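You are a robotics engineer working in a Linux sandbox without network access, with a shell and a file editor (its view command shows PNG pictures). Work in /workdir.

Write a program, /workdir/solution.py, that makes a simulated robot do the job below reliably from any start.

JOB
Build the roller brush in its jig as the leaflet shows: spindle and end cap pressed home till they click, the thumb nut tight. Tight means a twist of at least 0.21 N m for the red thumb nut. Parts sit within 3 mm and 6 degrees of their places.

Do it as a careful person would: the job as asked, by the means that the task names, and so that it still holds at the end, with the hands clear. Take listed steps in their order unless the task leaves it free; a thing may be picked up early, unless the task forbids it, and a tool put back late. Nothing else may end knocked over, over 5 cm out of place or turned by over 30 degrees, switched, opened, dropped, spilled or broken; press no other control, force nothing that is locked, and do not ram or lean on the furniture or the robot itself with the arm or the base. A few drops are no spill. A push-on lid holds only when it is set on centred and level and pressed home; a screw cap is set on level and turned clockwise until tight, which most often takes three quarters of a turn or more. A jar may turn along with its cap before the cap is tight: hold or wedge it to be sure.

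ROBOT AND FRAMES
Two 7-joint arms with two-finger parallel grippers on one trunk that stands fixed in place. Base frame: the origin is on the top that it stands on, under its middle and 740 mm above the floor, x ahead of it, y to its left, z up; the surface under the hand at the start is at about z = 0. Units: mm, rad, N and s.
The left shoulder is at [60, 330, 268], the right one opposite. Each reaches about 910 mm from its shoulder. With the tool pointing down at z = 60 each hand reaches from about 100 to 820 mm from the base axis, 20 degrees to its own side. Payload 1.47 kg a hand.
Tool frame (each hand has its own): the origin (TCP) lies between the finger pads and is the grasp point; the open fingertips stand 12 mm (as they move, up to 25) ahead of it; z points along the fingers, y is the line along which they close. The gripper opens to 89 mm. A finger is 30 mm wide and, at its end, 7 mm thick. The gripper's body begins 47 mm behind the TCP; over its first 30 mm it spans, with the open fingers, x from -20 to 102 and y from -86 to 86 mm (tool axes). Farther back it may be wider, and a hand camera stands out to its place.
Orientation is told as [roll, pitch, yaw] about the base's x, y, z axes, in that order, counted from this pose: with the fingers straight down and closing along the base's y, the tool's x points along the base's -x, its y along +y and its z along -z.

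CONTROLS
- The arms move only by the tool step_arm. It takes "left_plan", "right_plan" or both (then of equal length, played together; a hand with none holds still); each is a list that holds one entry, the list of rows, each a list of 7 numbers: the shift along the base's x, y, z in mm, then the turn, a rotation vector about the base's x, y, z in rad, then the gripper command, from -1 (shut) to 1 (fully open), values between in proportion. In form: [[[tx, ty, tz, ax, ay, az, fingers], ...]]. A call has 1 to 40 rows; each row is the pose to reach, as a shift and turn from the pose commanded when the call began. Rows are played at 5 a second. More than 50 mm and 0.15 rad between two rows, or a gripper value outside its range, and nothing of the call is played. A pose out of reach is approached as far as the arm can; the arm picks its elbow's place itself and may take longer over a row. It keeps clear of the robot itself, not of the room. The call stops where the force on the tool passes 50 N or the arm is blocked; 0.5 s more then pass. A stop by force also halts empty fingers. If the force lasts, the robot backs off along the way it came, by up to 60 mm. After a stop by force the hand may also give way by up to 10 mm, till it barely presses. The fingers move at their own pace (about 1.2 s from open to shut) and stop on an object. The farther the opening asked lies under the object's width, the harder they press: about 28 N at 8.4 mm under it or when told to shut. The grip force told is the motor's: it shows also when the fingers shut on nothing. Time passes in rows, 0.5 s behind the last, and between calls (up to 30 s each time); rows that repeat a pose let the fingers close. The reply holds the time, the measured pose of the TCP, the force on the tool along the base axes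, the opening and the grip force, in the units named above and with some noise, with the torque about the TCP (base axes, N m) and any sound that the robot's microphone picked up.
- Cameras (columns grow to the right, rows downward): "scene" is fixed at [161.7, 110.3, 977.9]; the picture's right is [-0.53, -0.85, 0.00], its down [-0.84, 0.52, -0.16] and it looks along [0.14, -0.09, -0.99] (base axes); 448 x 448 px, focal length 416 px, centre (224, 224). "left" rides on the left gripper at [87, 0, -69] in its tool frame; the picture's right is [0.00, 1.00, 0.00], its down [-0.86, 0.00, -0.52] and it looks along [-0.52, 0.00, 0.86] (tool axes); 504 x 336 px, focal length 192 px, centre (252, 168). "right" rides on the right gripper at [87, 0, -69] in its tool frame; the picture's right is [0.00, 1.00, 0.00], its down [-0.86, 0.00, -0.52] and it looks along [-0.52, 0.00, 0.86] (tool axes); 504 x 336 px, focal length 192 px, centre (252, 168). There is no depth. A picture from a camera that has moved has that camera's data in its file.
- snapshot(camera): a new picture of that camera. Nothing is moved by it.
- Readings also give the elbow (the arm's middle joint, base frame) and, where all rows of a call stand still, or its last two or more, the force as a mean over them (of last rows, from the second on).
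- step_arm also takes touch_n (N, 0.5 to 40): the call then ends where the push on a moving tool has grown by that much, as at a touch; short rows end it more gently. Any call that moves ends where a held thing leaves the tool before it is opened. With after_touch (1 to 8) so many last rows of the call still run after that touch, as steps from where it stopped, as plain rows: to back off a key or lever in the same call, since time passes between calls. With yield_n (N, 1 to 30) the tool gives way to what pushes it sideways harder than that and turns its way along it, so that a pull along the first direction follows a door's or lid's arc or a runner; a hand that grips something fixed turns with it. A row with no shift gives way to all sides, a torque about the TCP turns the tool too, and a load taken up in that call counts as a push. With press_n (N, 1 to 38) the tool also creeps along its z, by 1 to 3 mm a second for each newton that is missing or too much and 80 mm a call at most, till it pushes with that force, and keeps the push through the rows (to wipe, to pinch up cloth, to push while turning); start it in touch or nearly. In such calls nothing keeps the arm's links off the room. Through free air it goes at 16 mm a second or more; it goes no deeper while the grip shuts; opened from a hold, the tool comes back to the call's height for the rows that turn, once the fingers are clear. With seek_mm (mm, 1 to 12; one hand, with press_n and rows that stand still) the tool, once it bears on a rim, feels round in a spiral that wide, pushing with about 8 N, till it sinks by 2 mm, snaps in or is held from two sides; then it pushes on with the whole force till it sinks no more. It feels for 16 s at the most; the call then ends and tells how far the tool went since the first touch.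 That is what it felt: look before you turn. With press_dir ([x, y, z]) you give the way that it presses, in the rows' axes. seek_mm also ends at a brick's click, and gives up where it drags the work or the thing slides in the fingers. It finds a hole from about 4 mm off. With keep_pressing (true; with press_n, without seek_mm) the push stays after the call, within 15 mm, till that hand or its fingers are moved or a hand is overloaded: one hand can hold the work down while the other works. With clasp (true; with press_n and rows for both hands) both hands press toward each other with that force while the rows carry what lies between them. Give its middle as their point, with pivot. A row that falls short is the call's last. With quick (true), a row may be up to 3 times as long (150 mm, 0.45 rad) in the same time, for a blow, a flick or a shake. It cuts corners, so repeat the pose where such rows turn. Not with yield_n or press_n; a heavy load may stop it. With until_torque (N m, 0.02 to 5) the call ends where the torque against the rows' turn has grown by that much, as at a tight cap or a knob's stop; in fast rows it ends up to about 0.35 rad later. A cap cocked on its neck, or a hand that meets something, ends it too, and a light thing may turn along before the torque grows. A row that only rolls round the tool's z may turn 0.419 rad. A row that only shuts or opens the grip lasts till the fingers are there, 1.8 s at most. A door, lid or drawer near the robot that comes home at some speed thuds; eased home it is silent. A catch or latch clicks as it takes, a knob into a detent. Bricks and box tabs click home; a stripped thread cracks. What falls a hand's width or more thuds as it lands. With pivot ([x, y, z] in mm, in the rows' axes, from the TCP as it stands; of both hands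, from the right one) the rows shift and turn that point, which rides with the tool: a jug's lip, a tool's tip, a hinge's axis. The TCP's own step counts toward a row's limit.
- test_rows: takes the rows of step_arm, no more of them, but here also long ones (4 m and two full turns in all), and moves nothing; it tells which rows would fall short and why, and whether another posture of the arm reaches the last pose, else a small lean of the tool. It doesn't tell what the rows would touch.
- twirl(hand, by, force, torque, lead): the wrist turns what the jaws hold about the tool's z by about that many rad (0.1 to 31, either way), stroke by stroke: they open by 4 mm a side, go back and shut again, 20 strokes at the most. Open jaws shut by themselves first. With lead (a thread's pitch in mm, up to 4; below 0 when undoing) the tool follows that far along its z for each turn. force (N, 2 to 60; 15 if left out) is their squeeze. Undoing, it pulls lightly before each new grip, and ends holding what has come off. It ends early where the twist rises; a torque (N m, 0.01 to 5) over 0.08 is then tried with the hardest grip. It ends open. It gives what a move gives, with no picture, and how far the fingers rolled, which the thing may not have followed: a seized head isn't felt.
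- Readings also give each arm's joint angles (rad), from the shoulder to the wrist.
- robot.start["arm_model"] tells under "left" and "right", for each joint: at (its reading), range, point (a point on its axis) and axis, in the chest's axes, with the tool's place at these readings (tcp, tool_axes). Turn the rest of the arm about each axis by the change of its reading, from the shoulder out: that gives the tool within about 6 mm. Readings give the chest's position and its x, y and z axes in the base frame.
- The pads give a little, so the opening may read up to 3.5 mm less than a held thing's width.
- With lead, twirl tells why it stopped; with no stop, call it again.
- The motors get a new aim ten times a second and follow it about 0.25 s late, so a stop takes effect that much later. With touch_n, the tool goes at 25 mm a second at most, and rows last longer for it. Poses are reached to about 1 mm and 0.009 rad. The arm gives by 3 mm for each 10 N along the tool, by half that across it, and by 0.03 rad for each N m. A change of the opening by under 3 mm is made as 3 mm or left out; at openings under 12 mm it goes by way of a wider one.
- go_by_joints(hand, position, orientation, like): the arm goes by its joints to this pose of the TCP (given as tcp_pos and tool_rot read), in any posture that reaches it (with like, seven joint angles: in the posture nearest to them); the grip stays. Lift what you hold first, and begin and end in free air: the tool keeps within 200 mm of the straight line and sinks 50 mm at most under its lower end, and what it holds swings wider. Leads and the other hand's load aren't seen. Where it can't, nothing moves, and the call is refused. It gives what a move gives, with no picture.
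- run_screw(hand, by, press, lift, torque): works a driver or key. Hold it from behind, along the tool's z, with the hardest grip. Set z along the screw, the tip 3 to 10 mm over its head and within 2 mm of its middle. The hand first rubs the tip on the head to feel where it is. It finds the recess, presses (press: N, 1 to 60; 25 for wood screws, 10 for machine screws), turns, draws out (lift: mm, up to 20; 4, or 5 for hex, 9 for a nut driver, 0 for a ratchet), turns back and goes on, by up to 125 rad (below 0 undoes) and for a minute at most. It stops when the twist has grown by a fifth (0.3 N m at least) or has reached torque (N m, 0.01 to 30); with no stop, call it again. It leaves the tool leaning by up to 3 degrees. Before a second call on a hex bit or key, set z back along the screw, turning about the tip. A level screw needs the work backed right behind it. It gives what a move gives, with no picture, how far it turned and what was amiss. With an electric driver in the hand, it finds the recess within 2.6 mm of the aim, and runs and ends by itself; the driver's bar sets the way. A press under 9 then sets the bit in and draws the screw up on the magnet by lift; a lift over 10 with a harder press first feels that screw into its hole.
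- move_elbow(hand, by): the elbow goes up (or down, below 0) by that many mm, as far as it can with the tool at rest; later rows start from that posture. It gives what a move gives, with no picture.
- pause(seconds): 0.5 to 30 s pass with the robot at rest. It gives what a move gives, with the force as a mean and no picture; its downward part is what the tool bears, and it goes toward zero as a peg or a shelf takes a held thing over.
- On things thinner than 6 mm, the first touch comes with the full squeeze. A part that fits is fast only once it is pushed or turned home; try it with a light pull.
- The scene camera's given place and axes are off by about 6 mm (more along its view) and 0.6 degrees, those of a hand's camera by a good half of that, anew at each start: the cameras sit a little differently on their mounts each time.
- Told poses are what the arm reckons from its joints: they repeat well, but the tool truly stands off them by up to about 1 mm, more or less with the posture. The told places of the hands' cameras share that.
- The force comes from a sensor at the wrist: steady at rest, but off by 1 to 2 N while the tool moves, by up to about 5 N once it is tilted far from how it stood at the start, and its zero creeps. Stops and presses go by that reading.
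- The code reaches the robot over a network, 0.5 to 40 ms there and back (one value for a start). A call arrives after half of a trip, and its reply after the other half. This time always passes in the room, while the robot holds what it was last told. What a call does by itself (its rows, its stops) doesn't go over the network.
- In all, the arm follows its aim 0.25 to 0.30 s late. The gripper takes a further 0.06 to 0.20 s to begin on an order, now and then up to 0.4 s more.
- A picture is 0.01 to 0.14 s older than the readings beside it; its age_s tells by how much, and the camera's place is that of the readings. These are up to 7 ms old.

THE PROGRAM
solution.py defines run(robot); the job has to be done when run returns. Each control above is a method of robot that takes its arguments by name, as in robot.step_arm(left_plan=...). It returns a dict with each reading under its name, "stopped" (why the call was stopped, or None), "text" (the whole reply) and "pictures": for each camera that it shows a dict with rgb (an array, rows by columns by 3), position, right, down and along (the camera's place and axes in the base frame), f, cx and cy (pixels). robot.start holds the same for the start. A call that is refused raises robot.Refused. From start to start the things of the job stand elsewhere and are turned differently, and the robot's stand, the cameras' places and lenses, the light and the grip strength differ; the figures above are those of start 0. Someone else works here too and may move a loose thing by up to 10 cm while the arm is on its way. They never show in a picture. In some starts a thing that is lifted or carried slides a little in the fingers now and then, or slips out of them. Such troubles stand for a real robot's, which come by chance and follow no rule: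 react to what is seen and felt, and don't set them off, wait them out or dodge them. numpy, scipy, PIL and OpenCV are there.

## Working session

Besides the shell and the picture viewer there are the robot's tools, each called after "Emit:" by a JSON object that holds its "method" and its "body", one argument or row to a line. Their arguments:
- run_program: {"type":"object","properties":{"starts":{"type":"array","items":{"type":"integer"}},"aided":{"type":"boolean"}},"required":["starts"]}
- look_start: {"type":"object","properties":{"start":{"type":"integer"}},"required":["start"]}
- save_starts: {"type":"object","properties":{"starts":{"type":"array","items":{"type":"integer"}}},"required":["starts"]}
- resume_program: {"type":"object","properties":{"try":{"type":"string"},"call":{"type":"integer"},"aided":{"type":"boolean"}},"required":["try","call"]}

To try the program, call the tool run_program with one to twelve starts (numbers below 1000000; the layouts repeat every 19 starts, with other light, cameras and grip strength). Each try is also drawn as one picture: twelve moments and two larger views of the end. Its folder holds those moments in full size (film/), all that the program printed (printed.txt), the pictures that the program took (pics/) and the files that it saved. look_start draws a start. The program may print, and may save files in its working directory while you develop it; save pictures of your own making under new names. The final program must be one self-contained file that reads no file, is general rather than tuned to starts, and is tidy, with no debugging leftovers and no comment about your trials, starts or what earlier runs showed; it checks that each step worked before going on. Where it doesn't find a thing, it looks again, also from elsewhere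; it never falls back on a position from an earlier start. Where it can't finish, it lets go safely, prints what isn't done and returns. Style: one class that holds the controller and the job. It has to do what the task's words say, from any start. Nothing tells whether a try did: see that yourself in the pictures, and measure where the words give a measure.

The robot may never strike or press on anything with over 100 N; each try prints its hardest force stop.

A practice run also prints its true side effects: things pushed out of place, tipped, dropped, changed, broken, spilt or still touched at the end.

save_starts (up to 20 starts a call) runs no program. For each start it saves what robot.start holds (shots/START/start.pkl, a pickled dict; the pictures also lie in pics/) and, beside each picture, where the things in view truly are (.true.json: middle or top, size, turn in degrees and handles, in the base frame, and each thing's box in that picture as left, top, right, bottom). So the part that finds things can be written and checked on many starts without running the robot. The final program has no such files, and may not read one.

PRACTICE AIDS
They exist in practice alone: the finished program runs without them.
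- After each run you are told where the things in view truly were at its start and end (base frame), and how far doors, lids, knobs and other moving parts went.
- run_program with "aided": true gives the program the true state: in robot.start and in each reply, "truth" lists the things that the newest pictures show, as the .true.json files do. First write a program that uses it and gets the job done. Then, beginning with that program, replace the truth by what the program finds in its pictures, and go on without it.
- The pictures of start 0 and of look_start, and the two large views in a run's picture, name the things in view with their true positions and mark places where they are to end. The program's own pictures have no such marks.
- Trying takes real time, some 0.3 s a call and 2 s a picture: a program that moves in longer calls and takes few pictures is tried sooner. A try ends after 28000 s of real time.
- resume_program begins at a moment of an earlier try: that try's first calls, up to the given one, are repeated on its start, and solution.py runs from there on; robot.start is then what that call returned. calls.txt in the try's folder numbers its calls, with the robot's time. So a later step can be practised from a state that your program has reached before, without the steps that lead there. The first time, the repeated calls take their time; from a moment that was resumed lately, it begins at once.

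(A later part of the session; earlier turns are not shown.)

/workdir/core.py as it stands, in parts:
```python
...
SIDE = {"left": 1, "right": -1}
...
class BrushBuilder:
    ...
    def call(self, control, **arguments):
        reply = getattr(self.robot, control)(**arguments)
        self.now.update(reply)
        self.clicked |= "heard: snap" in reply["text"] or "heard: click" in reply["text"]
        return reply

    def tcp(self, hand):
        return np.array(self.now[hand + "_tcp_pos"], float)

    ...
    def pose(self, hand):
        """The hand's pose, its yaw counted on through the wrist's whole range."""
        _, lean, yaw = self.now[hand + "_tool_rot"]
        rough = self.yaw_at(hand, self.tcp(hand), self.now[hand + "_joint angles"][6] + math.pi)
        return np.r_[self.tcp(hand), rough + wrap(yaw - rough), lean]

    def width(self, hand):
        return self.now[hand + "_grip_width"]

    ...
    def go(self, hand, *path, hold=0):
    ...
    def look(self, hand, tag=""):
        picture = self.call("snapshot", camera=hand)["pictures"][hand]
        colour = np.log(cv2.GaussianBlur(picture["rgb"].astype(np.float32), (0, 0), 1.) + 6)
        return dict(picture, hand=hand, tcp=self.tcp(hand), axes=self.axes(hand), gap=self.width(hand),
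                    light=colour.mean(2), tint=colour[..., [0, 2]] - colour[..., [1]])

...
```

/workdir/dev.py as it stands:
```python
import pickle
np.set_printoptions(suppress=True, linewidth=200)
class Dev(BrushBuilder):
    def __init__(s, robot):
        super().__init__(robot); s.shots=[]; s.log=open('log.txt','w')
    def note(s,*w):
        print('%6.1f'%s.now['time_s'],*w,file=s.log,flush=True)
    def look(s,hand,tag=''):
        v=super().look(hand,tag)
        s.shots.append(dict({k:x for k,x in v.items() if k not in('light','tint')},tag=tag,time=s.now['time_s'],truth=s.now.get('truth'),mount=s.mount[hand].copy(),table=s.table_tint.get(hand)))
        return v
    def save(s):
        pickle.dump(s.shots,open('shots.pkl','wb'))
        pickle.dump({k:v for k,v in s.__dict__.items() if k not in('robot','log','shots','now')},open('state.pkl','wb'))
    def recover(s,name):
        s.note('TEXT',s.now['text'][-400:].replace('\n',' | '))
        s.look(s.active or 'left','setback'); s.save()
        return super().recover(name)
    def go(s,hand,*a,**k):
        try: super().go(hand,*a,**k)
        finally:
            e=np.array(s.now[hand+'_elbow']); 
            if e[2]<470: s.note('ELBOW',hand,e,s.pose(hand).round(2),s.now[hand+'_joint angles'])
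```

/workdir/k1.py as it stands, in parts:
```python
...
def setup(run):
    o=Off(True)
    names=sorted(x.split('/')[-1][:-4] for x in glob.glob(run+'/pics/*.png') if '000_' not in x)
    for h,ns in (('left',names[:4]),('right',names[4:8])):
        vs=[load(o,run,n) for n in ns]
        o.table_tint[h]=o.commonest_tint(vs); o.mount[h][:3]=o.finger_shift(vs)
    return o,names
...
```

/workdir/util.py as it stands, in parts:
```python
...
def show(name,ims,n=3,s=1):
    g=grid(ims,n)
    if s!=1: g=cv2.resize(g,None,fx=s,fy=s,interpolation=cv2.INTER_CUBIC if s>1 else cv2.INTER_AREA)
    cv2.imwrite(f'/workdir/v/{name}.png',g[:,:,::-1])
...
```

View /workdir/runs/056_start202/film.png

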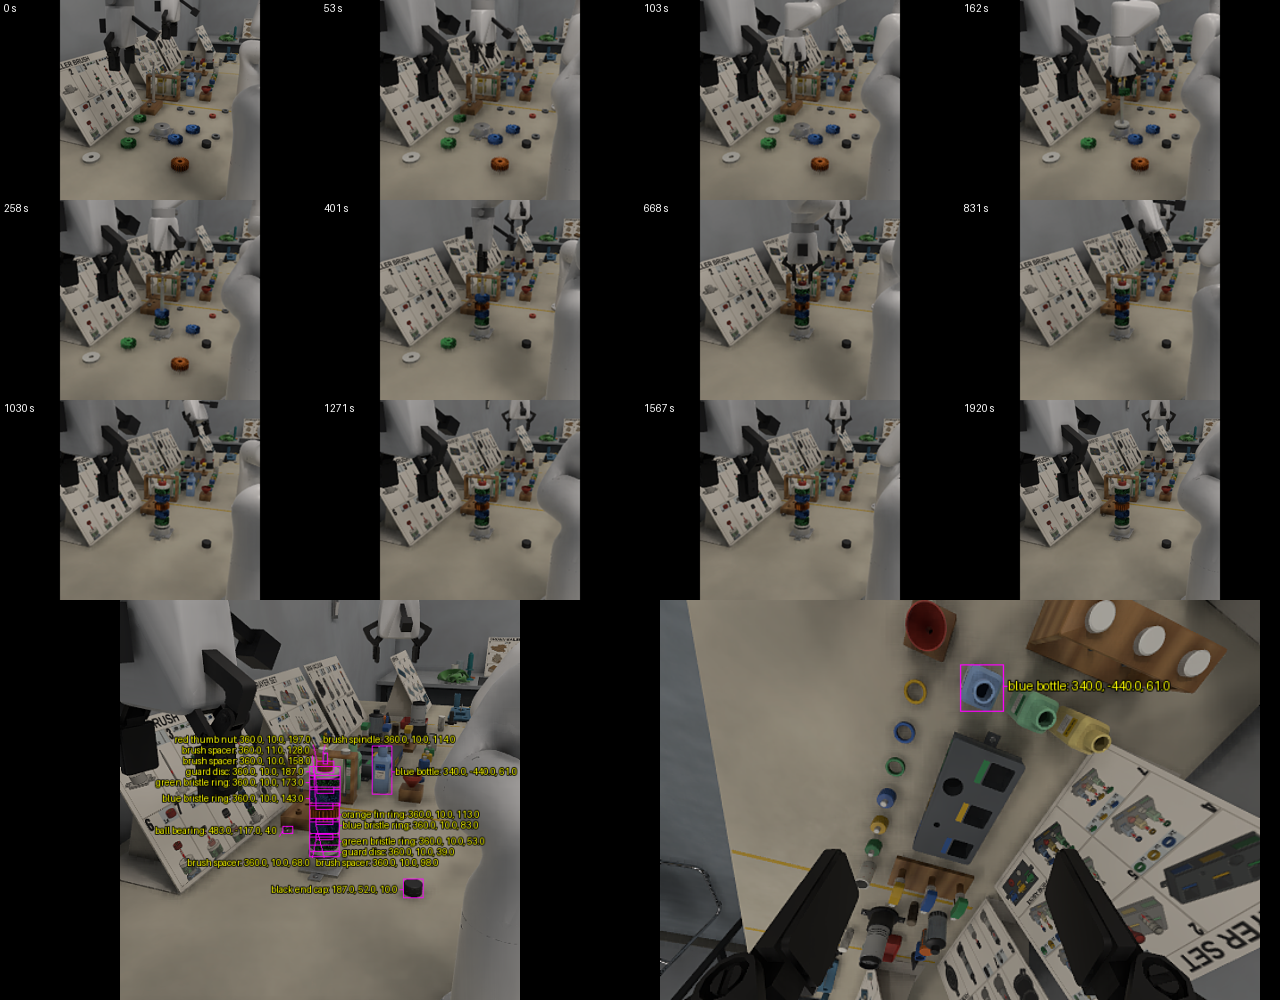

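```bash
cd /workdir && ls runs/056_start202/pics | wc -l && ls runs/056_start202/pics | head -8 && ls runs/056_start202/pics | tail -4 && awk '$2>700 && $2<900' runs/056_start202/calls.txt | tr '\n' ';' ; cat util.py | head -60; cat off.py | head -60; cat lg.sh
```

```text
686
000_left.json
000_left.png
000_right.json
000_right.png
000_scene.json
000_scene.png
008_left.json
008_left.png
997_left.json
997_left.png
999_left.json
999_left.png
343 708.6 s twirl;344 710.0 s step_arm;345 710.0 s snapshot;346 713.5 s step_arm;347 713.5 s test_rows;348 717.4 s step_arm;349 717.5 s snapshot;350 718.5 s step_arm;351 720.3 s step_arm;352 721.6 s step_arm;353 722.8 s step_arm;354 725.7 s step_arm;355 726.9 s step_arm;356 726.9 s test_rows;357 727.6 s step_arm;358 727.7 s test_rows;359 731.9 s step_arm;360 734.3 s go_by_joints;361 738.0 s step_arm;362 738.0 s snapshot;363 739.6 s step_arm;364 743.8 s step_arm;365 745.3 s step_arm;366 745.4 s snapshot;367 747.7 s step_arm;368 747.8 s snapshot;369 750.5 s step_arm;370 750.6 s snapshot;371 753.3 s step_arm;372 753.4 s snapshot;373 756.0 s step_arm;374 758.5 s step_arm;375 760.9 s step_arm;376 760.9 s snapshot;377 762.5 s step_arm;378 762.5 s snapshot;379 764.5 s step_arm;380 764.5 s snapshot;381 766.1 s step_arm;382 766.1 s snapshot;383 771.2 s test_rows;384 774.2 s step_arm;385 774.2 s snapshot;386 775.1 s step_arm;387 779.3 s step_arm;388 780.8 s step_arm;389 780.9 s snapshot;390 783.2 s step_arm;391 783.2 s snapshot;392 786.2 s step_arm;393 786.2 s snapshot;394 788.2 s step_arm;395 788.3 s snapshot;396 790.7 s step_arm;397 794.4 s step_arm;398 796.6 s step_arm;399 796.6 s snapshot;400 798.2 s step_arm;401 798.2 s snapshot;402 800.4 s step_arm;403 800.4 s snapshot;404 802.0 s step_arm;405 802.0 s snapshot;406 810.0 s step_arm;407 810.1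 s test_rows;408 816.2 s step_arm;409 816.3 s snapshot;410 817.9 s step_arm;411 823.3 s step_arm;412 823.3 s snapshot;413 825.7 s step_arm;414 825.7 s snapshot;415 828.0 s step_arm;416 828.0 s snapshot;417 830.8 s step_arm;418 830.8 s snapshot;419 831.6 s step_arm;420 834.6 s step_arm;421 837.0 s step_arm;422 837.0 s snapshot;423 838.7 s step_arm;424 838.7 s snapshot;425 840.9 s step_arm;426 840.9 s snapshot;427 842.5 s step_arm;428 842.5 s snapshot;429 847.0 s test_rows;430 856.0 s step_arm;431 857.6 s step_arm;432 858.8 s step_arm;433 858.9 s test_rows;434 860.0 s step_arm;435 860.0 s test_rows;436 864.2 s step_arm;437 866.3 s move_elbow;438 867.3 s go_by_joints;439 868.1 s step_arm;440 869.7 s step_arm;441 869.7 s snapshot;442 871.3 s step_arm;443 871.3 s snapshot;444 873.4 s step_arm;445 873.5 s snapshot;446 875.4 s step_arm;447 875.5 s snapshot;448 877.1 s step_arm;449 880.4 s step_arm;450 882.8 s step_arm;451 882.8 s snapshot;452 884.6 s step_arm;453 884.6 s snapshot;454 886.6 s step_arm;455 886.6 s snapshot;456 888.2 s step_arm;457 888.2 s snapshot;458 894.5 s test_rows;459 898.5 s step_arm;460 898.5 s snapshot;import pickle, cv2, numpy as np, json, glob
def L(s): return pickle.load(open(f'/workdir/shots/{s}/start.pkl','rb'))
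def truth(s):
    out={}
    for c in ('scene','left','right'):
        for t in json.load(open(f'/workdir/shots/{s}/pics/000_{c}.true.json'))['things']:
            out[(t['name'],tuple(t['centre']))]=t
    return list(out.values())
def ray(p,u,v):
    d=p['along']+p['right']*(u-p['cx'])/p['f']+p['down']*(v-p['cy'])/p['f']
    return p['position'],d/np.linalg.norm(d)
def tri(rs):
    A=np.zeros((3,3));b=np.zeros(3)
    for o,d in rs:
        M=np.eye(3)-np.outer(d,d);A+=M;b+=M@o
    return np.linalg.solve(A,b)
def proj(p,X):
    d=np.asarray(X,float)-p['position']; z=d@p['along']
    return np.stack([p['cx']+p['f']*(d@p['right'])/z,p['cy']+p['f']*(d@p['down'])/z],-1)
def load(r): return pickle.load(open(glob.glob(f'/workdir/runs/{r:03d}_*/shots.pkl')[0],'rb'))
def grid(ims,n):
    h=max(i.shape[0] for i in ims);w=max(i.shape[1] for i in ims)
    out=np.zeros((h*((len(ims)+n-1)//n),w*min(n,len(ims)),3),np.uint8)
    for k,i in enumerate(ims):
        if i.ndim==2: i=np.dstack([i]*3)
        out[k//n*h:k//n*h+i.shape[0],k%n*w:k%n*w+i.shape[1]]=i
    return out
def show(name,ims,n=3,s=1):
    g=grid(ims,n)
    if s!=1: g=cv2.resize(g,None,fx=s,fy=s,interpolation=cv2.INTER_CUBIC if s>1 else cv2.INTER_AREA)
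    cv2.imwrite(f'/workdir/v/{name}.png',g[:,:,::-1])
def ortho(p,c,a,b,wa,wb,res=0.25):
    """resample picture on the plane through c spanned by a (right), b (down)"""
    u,v=np.meshgrid(np.arange(-wa,wa,res),np.arange(-wb,wb,res))
    X=np.asarray(c,float)+u[...,None]*np.asarray(a,float)+v[...,None]*np.asarray(b,float)
    q=proj(p,X).astype(np.float32)
    return cv2.remap(p['rgb'],q[...,0]-0.5,q[...,1]-0.5,cv2.INTER_CUBIC)
def loads(r,s): return pickle.load(open(f'/workdir/runs/{r:03d}_start{s}/shots.pkl','rb'))
def survey(s): return loads(15 if s<9 else 16,s)
def true_of(S):
    out={}
    for s in S:
        t=s['truth']; t=t['things'] if isinstance(t,dict) else t
        for x in t: out[(x['name'],tuple(x['centre']))]=x
    return list(out.values())
"""offline helpers"""
from util import *
import types,sys
exec(open('/workdir/core.py').read())
np.set_printoptions(suppress=True, linewidth=200)
class Off(BrushBuilder):
    def __init__(s,quiet=False):
        super().__init__(types.SimpleNamespace(start={})); s.quiet=quiet
    def note(s,*w):
        if not s.quiet: print(*w)
    def view(s,v):
        colour=np.log(cv2.GaussianBlur(v['rgb'].astype(np.float32),(0,0),1.)+6)
        return dict(v,light=colour.mean(2),tint=colour[...,[0,2]]-colour[...,[1]])
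    def old(s,sh):
        h=sh['cam']; return s.view(dict(sh['pic'],hand=h,tcp=np.array(sh['state'][h+'_tcp_pos']),axes=attitude(*sh['state'][h+'_tool_rot'][::-1]),gap=89))
NAMES={'guard disc':'disc','green bristle ring':'green','blue bristle ring':'blue','orange fin ring':'orange','brush spacer':'spacer','red thumb nut':'nut','black end cap':'cap','ball bearing':'bearing','brush spindle':'spindle'}
#!/bin/bash
# lg.sh run start pattern before after
grep -v -E " (aim|test|fit|map) " runs/$(printf %03d $1)_start$2/log.txt | grep -m ${6:-1} -B $4 -A $5 -E "$3" | cut -c1-${W:-190}
```

```bash
cd /workdir && cat runs/056_start202/pics/349_right.json; ls runs/056_start202/pics | grep -E '^(34|35|36|37|38|40|41)' | grep png | tr '\n' ' '; python3 - <<'E'
from util import *
import glob
ims=[]
for n in (349,362,376,378,380,382,385,409,428):
    f=glob.glob(f'runs/056_start202/pics/{n}_*.png')[0]
    im=cv2.imread(f)[:,:,::-1].copy(); cv2.putText(im,f.split('/')[-1],(5,15),0,.5,(255,255,0),1); ims.append(im)
show('a',ims,3)
E
```

```text
344_left.png 351_left.png 356_right.png 368_left.png 374_left.png 411_right.png 415_left.png 418_left.png cat: runs/056_start202/pics/349_right.json: No such file or directory
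Traceback (most recent call last):
  File "<stdin>", line 5, in <module>
IndexError: list index out of range
```

View /workdir/v/a.png

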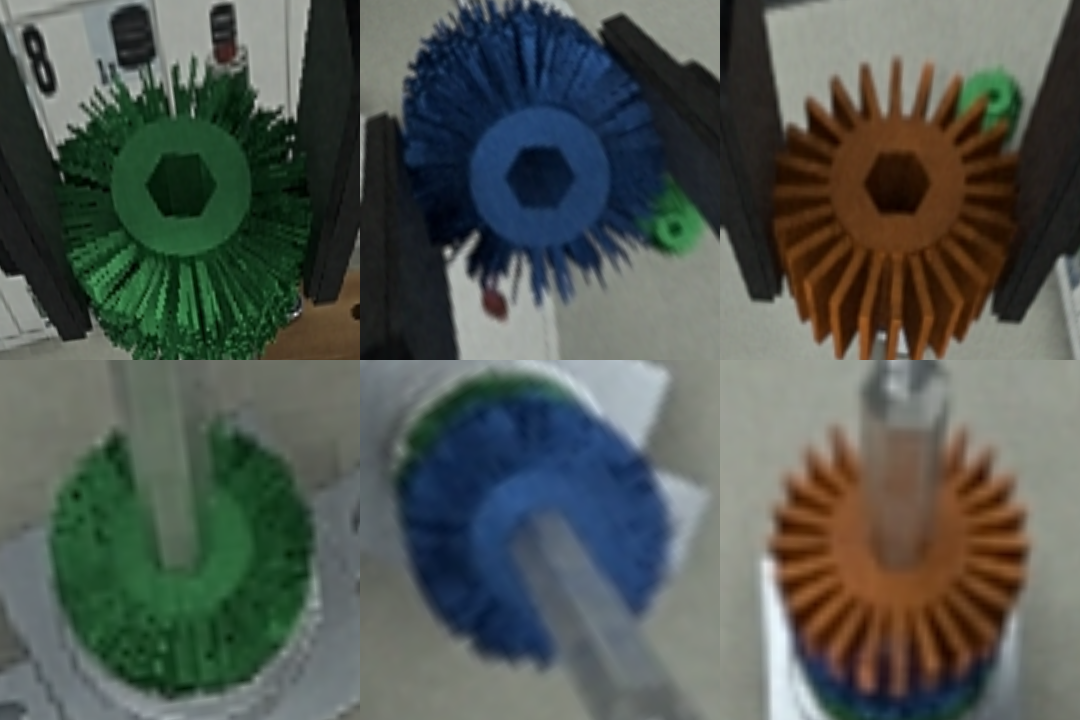

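```bash
cd /workdir && cat runs/056_start202/pics/344_left.json; cat > pp.py <<'E'
from util import *
import glob,os
def pics(d):
    """(call number, time, picture dict) for each snapshot of a try"""
    calls=[l.split() for l in open(d+'/calls.txt')]
    sn=[(int(c[0]),float(c[1])) for c in calls if c[3]=='snapshot']
    fs=sorted((f for f in glob.glob(d+'/pics/*.png') if not os.path.basename(f).startswith('000')),key=lambda f:int(os.path.basename(f).split('_')[0]))
    assert len(fs)==len(sn),(len(fs),len(sn))
    return [(c,t,f) for (c,t),f in zip(sn,fs)]
def mont(d,calls,name='a',n=3,s=1):
    ims=[]
    for c,t,f in pics(d):
        if c in calls:
            im=cv2.imread(f)[:,:,::-1].copy(); cv2.putText(im,f'{c} {t} '+f.split('/')[-1],(5,15),0,.5,(255,255,0),1); ims.append(im)
    show(name,ims,n,s)
E
python3 - <<'E'
from pp import *
mont('runs/056_start202',(349,362,376,378,380,382,385,409,428))
E
```

```text
{"position": [339.8, -73.6, 334.1], "right": [-0.9712, 0.2384, 0.0061], "down": [0.2073, 0.8313, 0.5157], "along": [0.1178, 0.5021, -0.8567], "f": 191.9, "cx": 252.0, "cy": 168.0, "age_s": 0.041}
```

View /workdir/v/a.png

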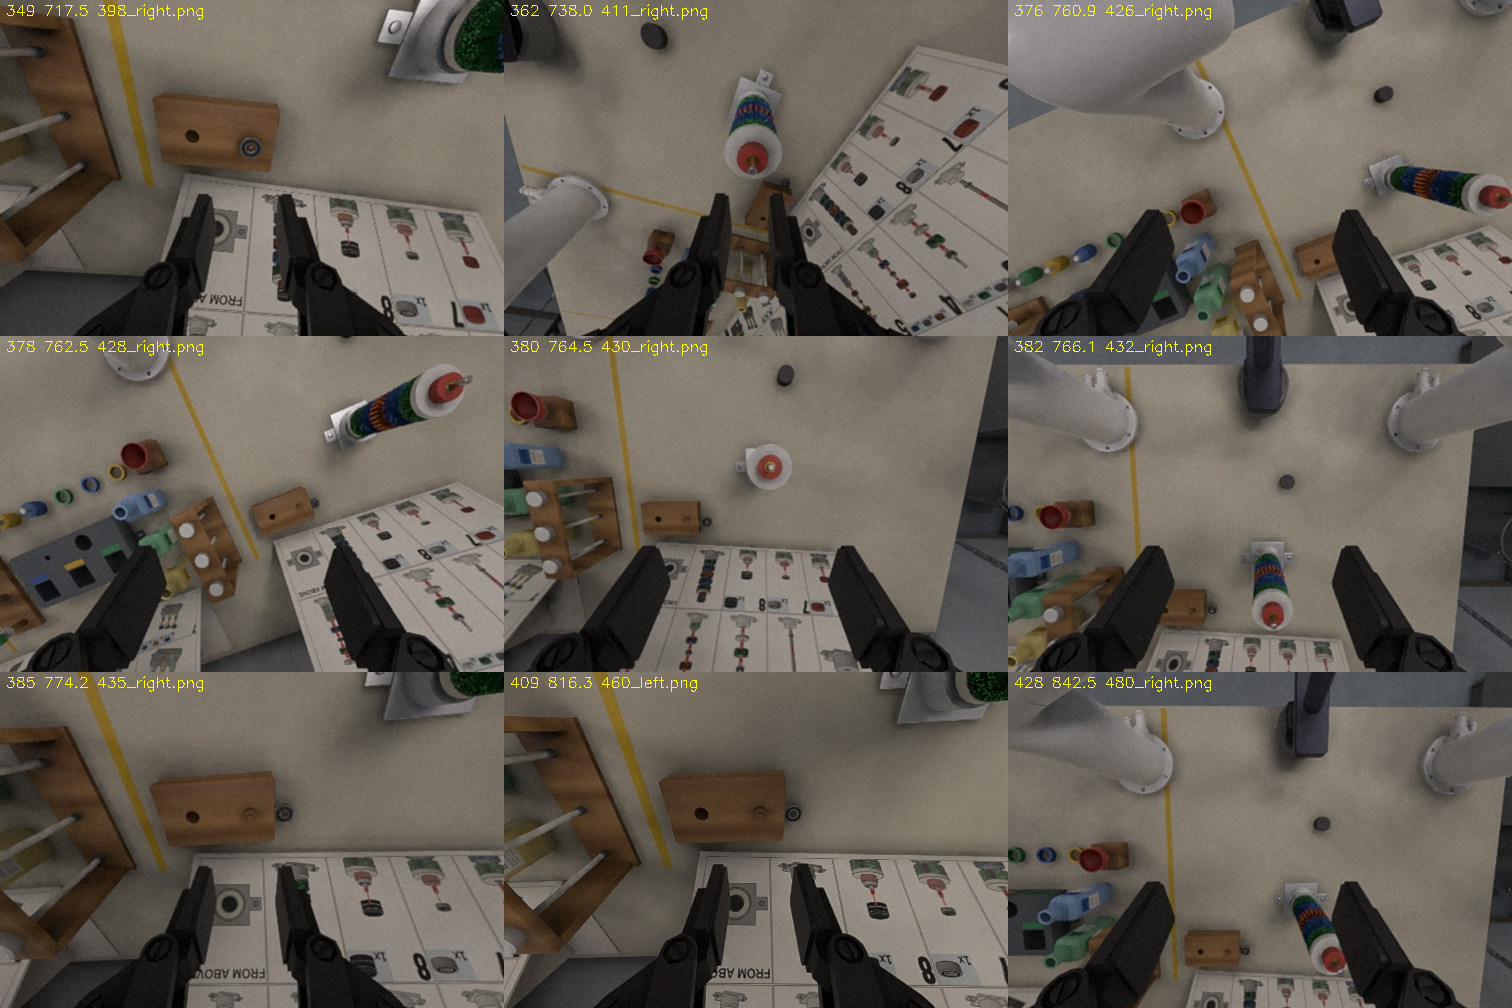

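View /workdir/runs/056_start203/film.png

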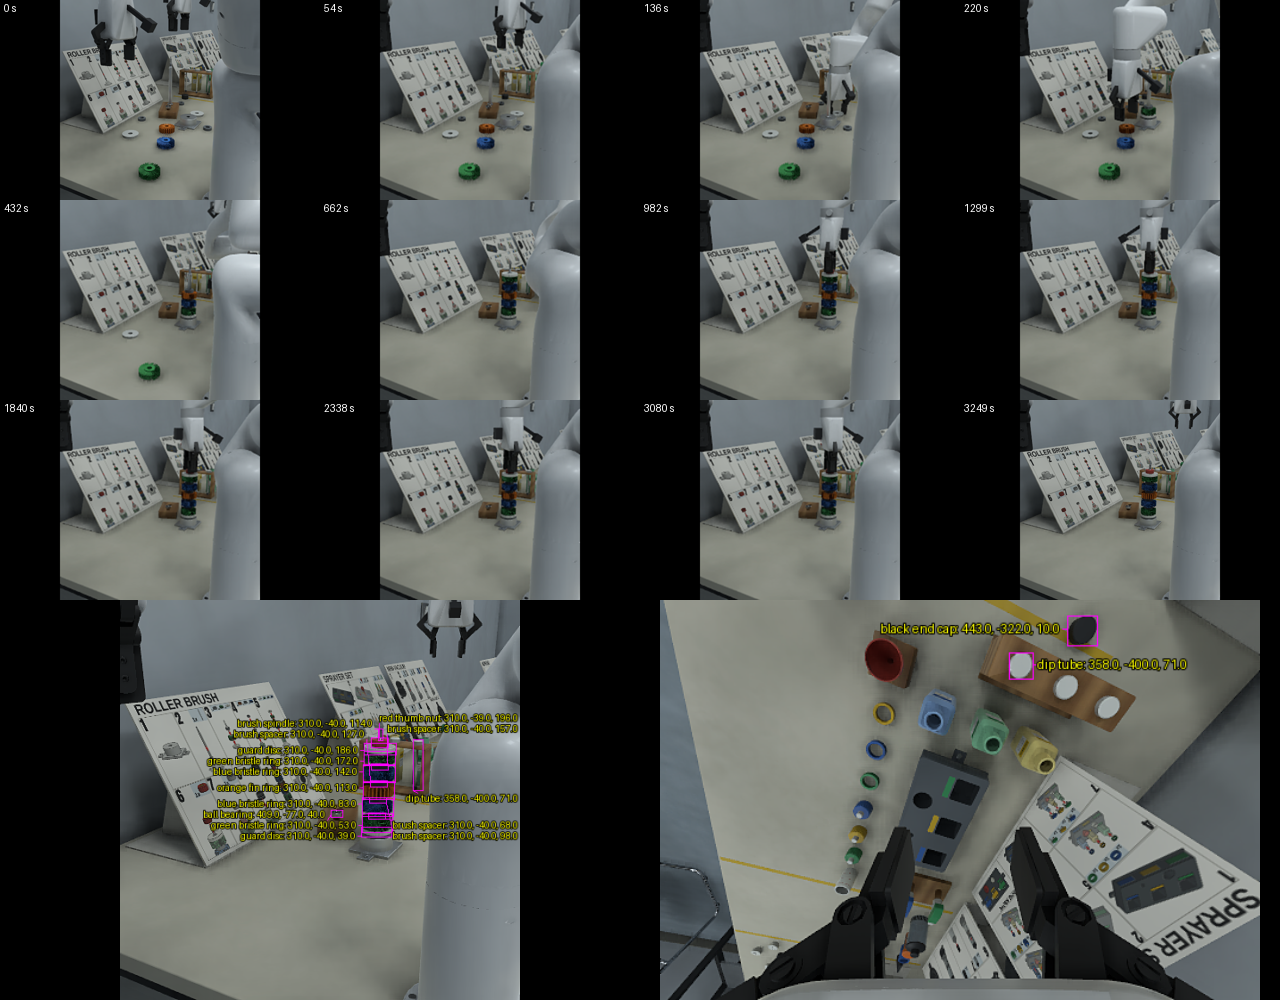

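View /workdir/runs/056_start204/film.png

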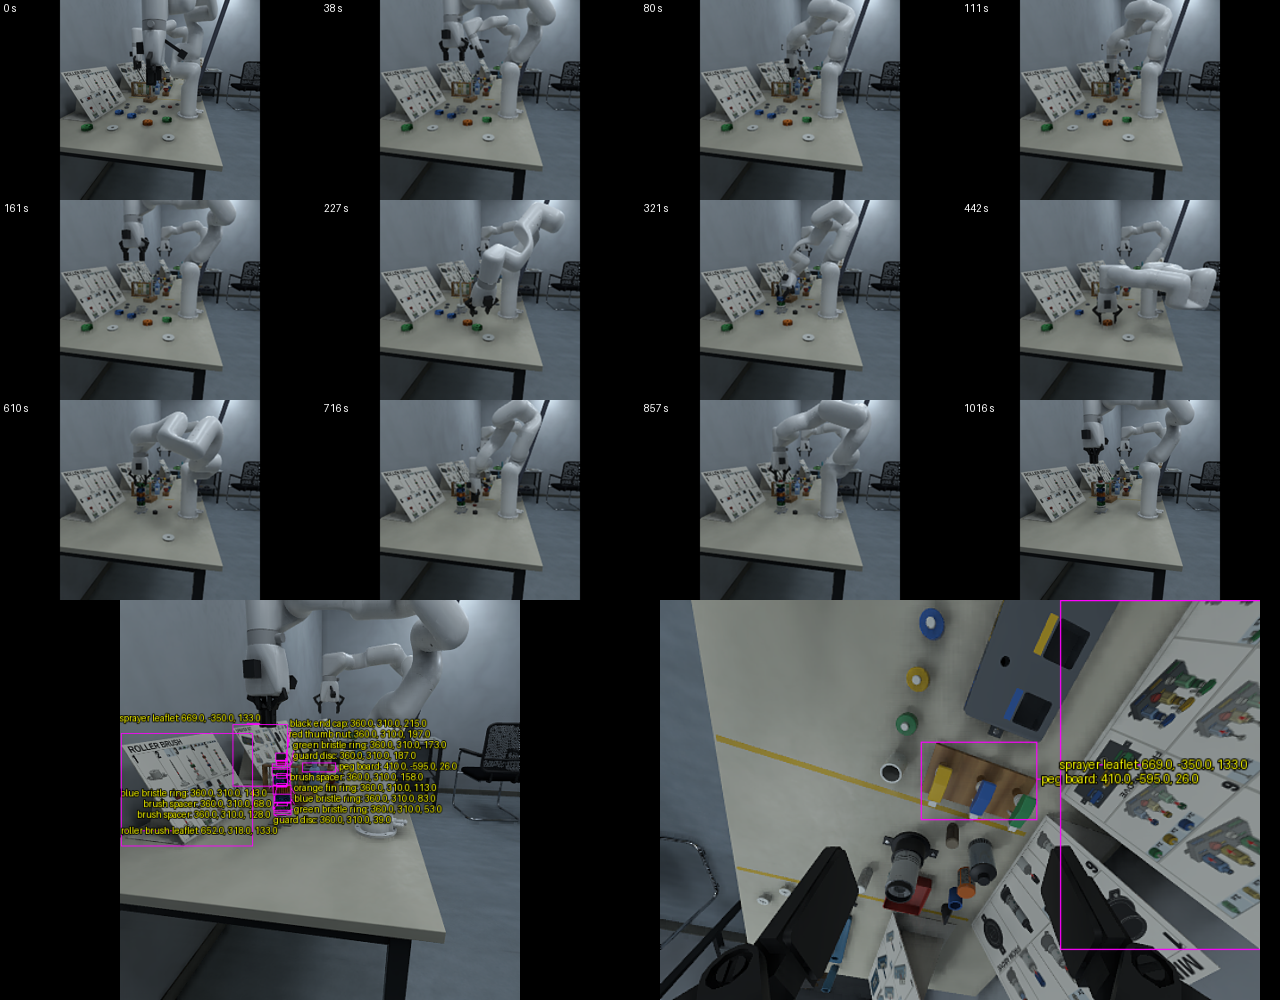

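```bash
cd /workdir && grep -n twirl runs/056_start203/calls.txt | head -30 | tr '\n' ';'; echo; grep -B12 -m1 twirl runs/056_start203/calls.txt | tr '\n' ';'; echo; grep go_by_joints runs/056_start203/calls.txt | tr '\n' ';'; echo; grep -E 'go_by_joints|move_elbow' runs/056_start204/calls.txt | tr '\n' ';'; for s in 200 201 204 205 206 207 208 209; do echo; grep twirl runs/056_start$s/calls.txt | tr '\n' ';'; done
```

```text
475:475 778.9 s twirl;482:482 825.6 s twirl;485:485 858.8 s twirl;488:488 905.0 s twirl;490:490 937.3 s twirl;492:492 982.3 s twirl;495:495 1015.8 s twirl;498:498 1061.5 s twirl;500:500 1094.2 s twirl;507:507 1143.3 s twirl;510:510 1176.8 s twirl;513:513 1223.2 s twirl;542:542 1299.2 s twirl;549:549 1335.7 s twirl;551:551 1380.4 s twirl;553:553 1413.1 s twirl;555:555 1458.3 s twirl;559:559 1493.0 s twirl;561:561 1537.9 s twirl;563:563 1570.4 s twirl;565:565 1615.8 s twirl;571:571 1651.7 s twirl;573:573 1697.0 s twirl;575:575 1730.3 s twirl;603:603 1805.5 s twirl;607:607 1839.7 s twirl;609:609 1884.3 s twirl;611:611 1917.4 s twirl;613:613 1962.4 s twirl;615:615 1995.3 s twirl;
463 734.8 s step_arm;464 736.5 s step_arm;465 737.9 s step_arm;466 741.5 s step_arm;467 741.5 s snapshot;468 742.4 s step_arm;469 743.2 s step_arm;470 744.0 s step_arm;471 744.7 s step_arm;472 745.5 s step_arm;473 746.3 s step_arm;474 748.5 s step_arm;475 778.9 s twirl;
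3 4.4 s go_by_joints;4 6.4 s go_by_joints;161 235.0 s go_by_joints;292 442.8 s go_by_joints;428 678.2 s go_by_joints;520 1231.4 s go_by_joints;582 1741.8 s go_by_joints;638 2241.4 s go_by_joints;694 2742.6 s go_by_joints;750 3249.3 s go_by_joints;
3 7.5 s go_by_joints;4 9.4 s go_by_joints;82 130.9 s go_by_joints;233 360.3 s go_by_joints;438 682.0 s move_elbow;439 682.8 s go_by_joints;556 1016.3 s go_by_joints;
375 581.3 s twirl;377 622.3 s twirl;381 665.0 s twirl;383 706.1 s twirl;386 733.7 s twirl;388 747.7 s twirl;
388 640.2 s twirl;390 681.0 s twirl;393 722.6 s twirl;400 768.9 s twirl;402 795.5 s twirl;404 809.6 s twirl;
475 769.9 s twirl;477 812.4 s twirl;483 856.9 s twirl;485 890.2 s twirl;487 919.1 s twirl;489 933.0 s twirl;
387 631.1 s twirl;389 672.5 s twirl;392 714.4 s twirl;398 759.7 s twirl;400 777.0 s twirl;402 792.0 s twirl;
320 512.2 s twirl;322 554.5 s twirl;325 598.0 s twirl;327 630.7 s twirl;329 669.4 s twirl;333 685.1 s twirl;
344 562.4 s twirl;346 604.3 s twirl;348 646.2 s twirl;354 690.8 s twirl;358 710.3 s twirl;361 725.1 s twirl;
363 590.3 s twirl;366 634.9 s twirl;368 667.6 s twirl;370 712.5 s twirl;372 730.3 s twirl;374 745.8 s twirl;
381 643.8 s twirl;383 684.8 s twirl;386 725.9 s twirl;389 768.8 s twirl;393 787.8 s twirl;395 802.9 s twirl;
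```

```bash
cd /workdir && grep -n "def screw_nut" -A22 core.py; cat t7.py; echo ------; cat t6.py; cat ed.py; ls runs/051*; grep -i twirl runs/051*/log.txt | cut -c1-600 | head
```

```text
1050:    def screw_nut(self):
1051-        """Screws the nut down; it counts as tight once a fresh grip, too, is stopped by the torque."""
1052-        hand = self.fitter = self.fitter or self.put_on("nut", THREAD_TOP + 3)
1053-        stops = 0
1054-        for _ in range(12):
1055-            if not self.holding:
1056-                self.gap[hand] = self.opening("nut")
1057-                height = self.stack_top + 3.5  # the fingertips sink in each twirl and must not rub on the disc
1058-                self.travel(hand, self.over_socket(hand, height, self.yaw_at_jig(hand)), hold=1)
1059-                self.aim(hand, .6)
1060-            self.holding, self.held = None, np.array([0, 0, KINDS["nut"].tips + tip_length(2 * KINDS["nut"].radius)])
1061-            reply = self.call("twirl", hand=hand, by=9, force=15, torque=NUT_TORQUE, lead=NUT_PITCH)
1062-            self.note("twirl", reply["stopped"], self.part(hand).round(1), reply["fingers rolled"], reply["strokes"])
1063-            self.gap[hand] = self.opening("nut")
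1064-            stops = stops + 1 if "torque asked" in (reply["stopped"] or "") else 0
1065-            if stops == 2:
1066-                return
1067-        raise Setback("the nut didn't get tight")
1068-
1069-    def press_cap(self):
1070-        """Sets the cap on the bearing and presses it home with the shut fingertips."""
1071-        hand = self.fitter = self.fitter or self.put_on("cap", CAP_SEAT + 4)
1072-        if self.holding:
class Mk(Dev):
    def stand(s,name):
        kind=KINDS[name]
        for nm,xy in [l for l in s.loose if l[0]==name]:
            place=np.r_[xy,0]
            for cost,hand,pose,room in s.grasps(name,place,SIDE,(-.785,)):
                if room<3: continue
                held=(place-pose[:3])@attitude(*pose[3:]); mid=(place+[0,0,kind.height/2]-pose[:3])@attitude(*pose[3:])
                put=np.r_[place+[0,0,kind.radius+1]-attitude(pose[3],.785)@mid,pose[3],.785]
                if s.clearance(hand,put,s.opening(name),s.obstacles(place,spare=place))<3: continue
                wrist=np.linalg.norm([s.polar(hand,place)[0],0]+247*math.sin(.785)*heading(s.turn_at(hand,place,pose[3])))
                if not 212<wrist<560: continue
                up=np.array([0,0,110,0,0.])
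                if not s.reaches(hand,[*s.route(hand,s.pose(hand),s.backed(pose,90)),pose,pose+up,put+up,put,s.backed(put,90),s.backed(put,90)+up]): continue
                s.gap[hand]=s.opening(name); s.travel(hand,s.backed(pose,90),hold=1)
                seen=s.sight(hand,name,place)
                if seen is None: break
                pose[:3]+=seen-place; put[:3]+=seen-place
                s.go(hand,s.backed(pose,30)); s.nudge(hand,*(pose[:3]-s.tcp(hand)),touch=6)
                s.grip(hand,2*kind.radius-12)
                s.go(hand,pose+up,put+up,put+up/6); s.nudge(hand,z=-22,touch=3)
                s.grip(hand,s.opening(name)); s.go(hand,s.backed(s.pose(hand),90),s.backed(s.pose(hand),90)+up)
                print('stood',name,seen.round()); return
        print('could not',name)
def run(robot):
    b=Mk(robot)
    try:
        b.find_jig()
        for name in ('spacer','green','blue','orange','disc','nut','cap'):
            try: b.stand(name)
            except (Setback,robot.Refused) as e: print(name,e); b.let_go()
        b.shots=[]
        for k in range(4): b.photograph_table()
        b.park(b.active)
        t={}
        for sh in b.shots:
            x=sh['truth']; x=x['things'] if isinstance(x,dict) else x
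            for y in x: t[y['name'],tuple(y['centre'])]=y
        print([(y['name'],y['centre'],y['yaw'],y['tilt']) for y in t.values() if y.get('tilt',0)>10])
    finally: b.save()
------
def run(robot):
    b=Dev(robot); h='left'; b.active=h; b.gap[h]=42
    def rep(tag):
        r=dict(b.now); b.look(h); t=b.now['truth']; t=t['things'] if isinstance(t,dict) else t
        print(tag,r['time_s'],(r.get('stopped') or '')[:52],b.tcp(h),[l for l in r['text'].split('\n') if l.startswith(('fingers','strokes'))],[(x['name'][:5],x['centre'][2],x['yaw']) for x in t if 165<x['centre'][2]<230])
    rep('start'); stops=0
    for k in range(8):
        b.go(h,[260.5,159.8,222.4,.3,0],hold=1); z=b.tcp(h)[2]
        r=b.call('twirl',hand=h,by=9,force=15,torque=.3,lead=1.25); rep('tw %.1f'%z)
        stops=stops+1 if 'torque asked' in (r['stopped'] or '') else 0
        if stops==2: break
import re
def sub(old,new,f='core.py'):
    s=open(f).read(); assert s.count(old)==1,(s.count(old),old[:60]); open(f,'w').write(s.replace(old,new))
def method(name,new,f='core.py'):
    """replace a whole method (with its decorator)"""
    s=open(f).read()
    m=re.search(r'(    @staticmethod\n)?    def %s\(.*?(?=\n    (?:def |@|# -----)|\n\n\S|\Z)'%name,s,re.S); assert m,name
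    open(f,'w').write(s[:m.start()]+new.strip('\n')+'\n'+s[m.end():])
calls.txt
film
film.png
log.txt
pics
printed.txt
solution.py
```

```bash
cd /workdir && python3 - <<'E'
from pp import *
print([(c,t) for c,t,f in pics('runs/056_start203') if 640<t<1300])
mont('runs/056_start203',[c for c,t,f in pics('runs/056_start203') if 650<t<680 or 715<t<800 or 1225<t<1240],n=3)
E
sed -n 405,520p runs/056_start203/calls.txt | tr '\n' ';'
```

```text
[(407, 640.2), (412, 645.9), (416, 658.3), (431, 681.1), (433, 683.5), (435, 686.5), (437, 688.5), (441, 695.6), (443, 697.2), (445, 699.4), (447, 701.0), (451, 715.0), (462, 733.8), (467, 741.5), (523, 1233.7), (525, 1235.5), (527, 1237.5), (529, 1239.5), (533, 1246.6), (535, 1248.2), (537, 1251.0), (539, 1252.6)]
405 636.8 s step_arm;406 640.2 s step_arm;407 640.2 s snapshot;408 641.2 s step_arm;409 643.3 s step_arm;410 644.5 s step_arm;411 645.9 s step_arm;412 645.9 s snapshot;413 649.7 s step_arm;414 649.7 s test_rows;415 658.3 s step_arm;416 658.3 s snapshot;417 659.7 s step_arm;418 662.3 s step_arm;419 663.6 s step_arm;420 664.2 s test_rows;421 667.8 s step_arm;422 669.0 s step_arm;423 669.0 s test_rows;424 669.7 s step_arm;425 669.8 s test_rows;426 675.3 s step_arm;427 677.3 s move_elbow;428 678.2 s go_by_joints;429 679.6 s step_arm;430 681.1 s step_arm;431 681.1 s snapshot;432 683.5 s step_arm;433 683.5 s snapshot;434 686.5 s step_arm;435 686.5 s snapshot;436 688.5 s step_arm;437 688.5 s snapshot;438 690.3 s step_arm;439 693.2 s step_arm;440 695.6 s step_arm;441 695.6 s snapshot;442 697.2 s step_arm;443 697.2 s snapshot;444 699.3 s step_arm;445 699.4 s snapshot;446 700.9 s step_arm;447 701.0 s snapshot;448 709.2 s test_rows;449 709.2 s test_rows;450 715.0 s step_arm;451 715.0 s snapshot;452 716.0 s step_arm;453 718.2 s step_arm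;454 719.7 s step_arm;455 720.2 s test_rows;456 725.6 s step_arm;457 727.8 s step_arm;458 729.0 s step_arm;459 730.3 s step_arm;460 730.4 s test_rows;461 733.8 s step_arm;462 733.8 s snapshot;463 734.8 s step_arm;464 736.5 s step_arm;465 737.9 s step_arm;466 741.5 s step_arm;467 741.5 s snapshot;468 742.4 s step_arm;469 743.2 s step_arm;470 744.0 s step_arm;471 744.7 s step_arm;472 745.5 s step_arm;473 746.3 s step_arm;474 748.5 s step_arm;475 778.9 s twirl;476 781.4 s step_arm;477 782.2 s step_arm;478 783.0 s step_arm;479 783.7 s step_arm;480 784.5 s step_arm;481 785.2 s step_arm;482 825.6 s twirl;483 827.3 s step_arm;484 828.1 s step_arm;485 858.8 s twirl;486 863.8 s step_arm;487 864.5 s step_arm;488 905.0 s twirl;489 906.7 s step_arm;490 937.3 s twirl;491 942.3 s step_arm;492 982.3 s twirl;493 984.1 s step_arm;494 984.8 s step_arm;495 1015.8 s twirl;496 1020.7 s step_arm;497 1021.5 s step_arm;498 1061.5 s twirl;499 1063.3 s step_arm;500 1094.2 s twirl;501 1099.2 s step_arm;502 1099.9 s step_arm;503 1100.7 s step_arm;504 1101.5 s step_arm;505 1102.2 s step_arm;506 1103.0 s step_arm;507 1143.3 s twirl;508 1145.1 s step_arm;509 1145.8 s step_arm;510 1176.8 s twirl;511 1181.7 s step_arm;512 1182.5 s step_arm;513 1223.2 s twirl;514 1224.4 s step_arm;515 1225.5 s step_arm;516 1225.5 s test_rows;517 1226.3 s step_arm;518 1226.3 s test_rows;519 1230.1 s step_arm;520 1231.4 s go_by_joints;
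```

```bash
cd /workdir && python3 - <<'E'
from pp import *
ims=[]
for c,t,f in pics('runs/056_start203'):
    if c in (416,451,462,467):
        im=cv2.imread(f)[:,:,::-1][100:300,152:352].copy(); im=cv2.resize(im,None,fx=2,fy=2,interpolation=cv2.INTER_CUBIC); cv2.putText(im,f'{c} {t} '+f.split('/')[-1],(5,15),0,.5,(255,255,0),1); ims.append(im)
    if c in (535,537,539,527):
        im=cv2.imread(f)[:,:,::-1][:,84:420].copy(); im=cv2.resize(im,(400,400),interpolation=cv2.INTER_CUBIC); cv2.putText(im,f'{c} {t} '+f.split('/')[-1],(5,15),0,.5,(255,255,0),1); ims.append(im)
show('a',ims,4)
E
ls runs/056_start203/film
cat > q1.py <<'E'
def run(robot):
    b=Dev(robot)
    h=min(SIDE,key=lambda h:math.dist(b.tcp(h)[:2],(310,-40))); b.active=h; b.gap[h]=42
    def rep(tag):
        r=dict(b.now); b.look(h); t=b.now['truth']; t=t['things'] if isinstance(t,dict) else t
        print(tag,r['time_s'],(r.get('stopped') or ''),b.pose(h).round(2),b.width(h),[l for l in r['text'].split('\n') if l.startswith(('fingers','strokes','heard'))],[(x['name'][:5],x['centre'],x['yaw'],x.get('tilt')) for x in t if 165<x['centre'][2]<230])
    print(b.now['text']); rep('start'); stops=0; p=b.pose(h)
    for k in range(7):
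        if k: b.go(h,[p[0],p[1],222.4,np.clip(b.pose(h)[3],p[3]-1.5,p[3]+1.5),0],hold=1)
        z=b.tcp(h)[2]
        r=b.call('twirl',hand=h,by=9,force=15,torque=.3,lead=1.25)
        if k==0: print(r['text'])
        rep('tw %.1f'%z)
        stops=stops+1 if 'torque asked' in (r['stopped'] or '') else 0
        if stops==2: break
E
cat core.py dev.py q1.py > solution.py
```

```text
00_0s.png
01_54s.png
02_136s.png
03_220s.png
04_432s.png
05_662s.png
06_982s.png
07_1299s.png
08_1840s.png
09_2338s.png
10_3080s.png
11_3249s.png
```

View /workdir/v/a.png

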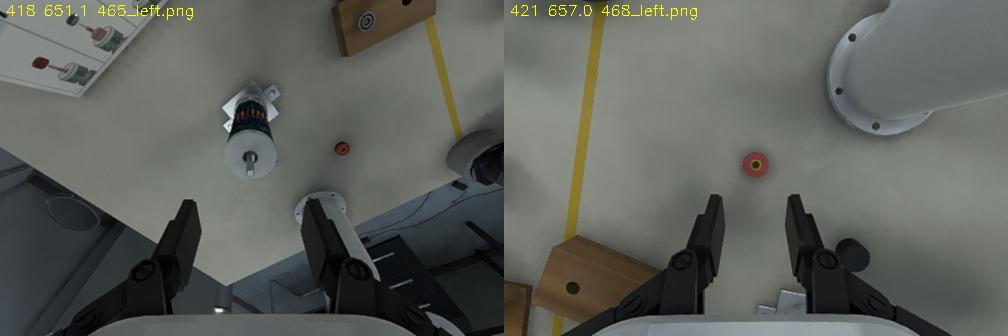

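Emit:
{"method": "resume_program", "body": {
  "try": "056_start203",
  "call": 474,
  "aided": true
}}

```text
start 203: the program ran to its end; ended at 993 s after 21 calls; force stops 0; side effects: none; picture: runs/057_start203/film.png
truly, at the start (base frame, mm): guard disc middle [442.0, 136.0, 4.0], turned -135.0 degrees; brush spacer middle [425.0, -233.0, 5.0], turned 87.0 degrees; blue bristle ring middle [306.0, 145.0, 10.0], turned 8.0 degrees; brush spacer middle [233.0, -30.0, 5.0], turned -4.0 degrees; orange fin ring middle [351.0, 51.0, 10.0], turned 146.0 degrees; brush spacer middle [480.0, 5.0, 5.0], turned 84.0 degrees; blue bristle ring middle [209.0, -200.0, 10.0], turned -3.0 degrees; green bristle ring middle [272.0, 300.0, 10.0], turned -51.0 degrees; guard disc middle [316.0, -146.0, 4.0], turned 158.0 degrees; ball bearing middle [409.0, -77.0, 40.0], turned -70.0 degrees; brush spindle middle [429.0, -133.0, 112.0], turned -70.0 degrees; black end cap middle [443.0, -322.0, 10.0], turned 109.0 degrees; spindle block middle [421.0, -110.0, 21.0], turned -70.0 degrees; roller brush leaflet middle [620.0, -37.0, 133.0], turned -90.0 degrees; dip tube middle [358.0, -400.0, 71.0], turned -90.0 degrees; dip tube middle [415.0, -400.0, 71.0], turned -90.0 degrees
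truly, at the end (base frame, mm): guard disc middle [310.0, -39.0, 186.0], turned -151.0 degrees; green bristle ring middle [310.0, -40.0, 53.0], turned -151.0 degrees; brush spacer middle [310.0, -40.0, 127.0], turned 87.0 degrees; blue bristle ring middle [310.0, -40.0, 83.0], turned 29.0 degrees; brush spacer middle [310.0, -40.0, 68.0], turned -8.0 degrees; orange fin ring middle [310.0, -40.0, 113.0], turned 149.0 degrees; brush spacer middle [310.0, -40.0, 98.0], turned 65.0 degrees; blue bristle ring middle [310.0, -40.0, 142.0], turned -31.0 degrees; brush spacer middle [310.0, -40.0, 157.0], turned 93.0 degrees; green bristle ring middle [310.0, -40.0, 172.0], turned -38.0 degrees; guard disc middle [310.0, -40.0, 39.0], turned 149.0 degrees; ball bearing middle [409.0, -77.0, 40.0], turned -70.0 degrees; brush spindle middle [310.0, -40.0, 114.0], turned -90.0 degrees; red thumb nut middle [310.0, -39.0, 196.0], turned 140.0 degrees; black end cap middle [443.0, -322.0, 10.0], turned 109.0 degrees; spindle block middle [421.0, -110.0, 21.0], turned -70.0 degrees
, -30.0, 0), ('red t', [311.0, -40.0, 196.0], 151.0, 180)]
time_s: 778.9
left_tcp_pos: [329.9, 499.4, 340.1]
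left_tool_rot: [0.0, 0.003, 1.199]
left_ft_force: [-0.1, 0.0, -0.1]
left_mean force: [0.02, -0.17, -0.23]
left_torque: [0.01, -0.01, 0.02]
left_grip_width: 88.8
left_grasp_force: 0.0
left_joint angles: [-0.517, -0.539, -0.033, 2.217, -0.016, 1.468, -2.487]
left_elbow: [-33.0, 278.9, 546.0]
right_tcp_pos: [310.0, -39.8, 217.9]
right_tool_rot: [0.0, -0.005, 2.339]
right_ft_force: [0.1, 0.3, 0.1]
right_mean force: [-0.11, 0.43, 0.22]
right_torque: [-0.04, 0.01, 0.0]
right_grip_width: 41.2
right_grasp_force: 0.1
right_joint angles: [0.007, -0.398, 0.773, 2.347, 0.314, 1.107, 1.398]
right_elbow: [-18.9, -294.0, 553.0]
chest position: [-0.0, -0.0, 268.1]
chest axes: [[1.0, 0.0, 0.0], [0.0, 1.0, 0.0], [0.0, 0.0, 1.0]]
fingers rolled: 9.006
strokes: 4
tw 218.1 778.9  [310.   -39.8  217.9   -3.94  -0.  ] 41.2 ['fingers rolled: 9.006', 'strokes: 4'] [('guard', [310.0, -40.0, 186.0], -136.0, 0), ('green', [310.0, -40.0, 172.0], -31.0, 0), ('red t', [310.0, -41.0, 196.0], -3.0, 180)]
tw 221.8 812.8  [310.7  -40.2  221.9   -5.45  -0.  ] 41.5 ['fingers rolled: 9.006', 'strokes: 4'] [('guard', [310.0, -40.0, 186.0], -138.0, 0), ('green', [310.0, -40.0, 172.0], -32.0, 0), ('red t', [311.0, -40.0, 196.0], -159.0, 180)]
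tw 222.2 848.8  [310.   -39.2  221.8   -5.45  -0.  ] 42.0 ['fingers rolled: 9.006', 'strokes: 4'] [('guard', [310.0, -40.0, 186.0], -139.0, 0), ('green', [310.0, -40.0, 172.0], -33.0, 0), ('red t', [310.0, -39.0, 196.0], 46.0, 180)]
tw 221.9 884.9  [311.1  -40.1  221.6   -5.45   0.01] 41.5 ['fingers rolled: 9.006', 'strokes: 4'] [('guard', [310.0, -40.0, 186.0], -140.0, 0), ('green', [310.0, -40.0, 172.0], -34.0, 0), ('red t', [310.0, -40.0, 196.0], -111.0, 180)]
tw 222.1 920.9  [309.1  -40.3  221.3   -5.44  -0.  ] 41.2 ['fingers rolled: 9.006', 'strokes: 4'] [('guard', [310.0, -40.0, 186.0], -142.0, 0), ('green', [310.0, -40.0, 172.0], -35.0, 0), ('red t', [309.0, -40.0, 196.0], 93.0, 180)]
tw 222.2 956.9  [311.   -39.6  221.7   -5.45   0.  ] 41.5 ['fingers rolled: 9.006', 'strokes: 4'] [('guard', [310.0, -40.0, 186.0], -143.0, 0), ('green', [310.0, -40.0, 172.0], -36.0, 0), ('red t', [310.0, -39.0, 196.0], -63.0, 180)]
tw 222.5 992.8  [310.   -39.7  222.1   -5.45  -0.01] 42.0 ['fingers rolled: 9.006', 'strokes: 4'] [('guard', [310.0, -39.0, 186.0], -151.0, 0), ('green', [310.0, -40.0, 172.0], -38.0, 0), ('red t', [310.0, -39.0, 196.0], 140.0, 180)]
```

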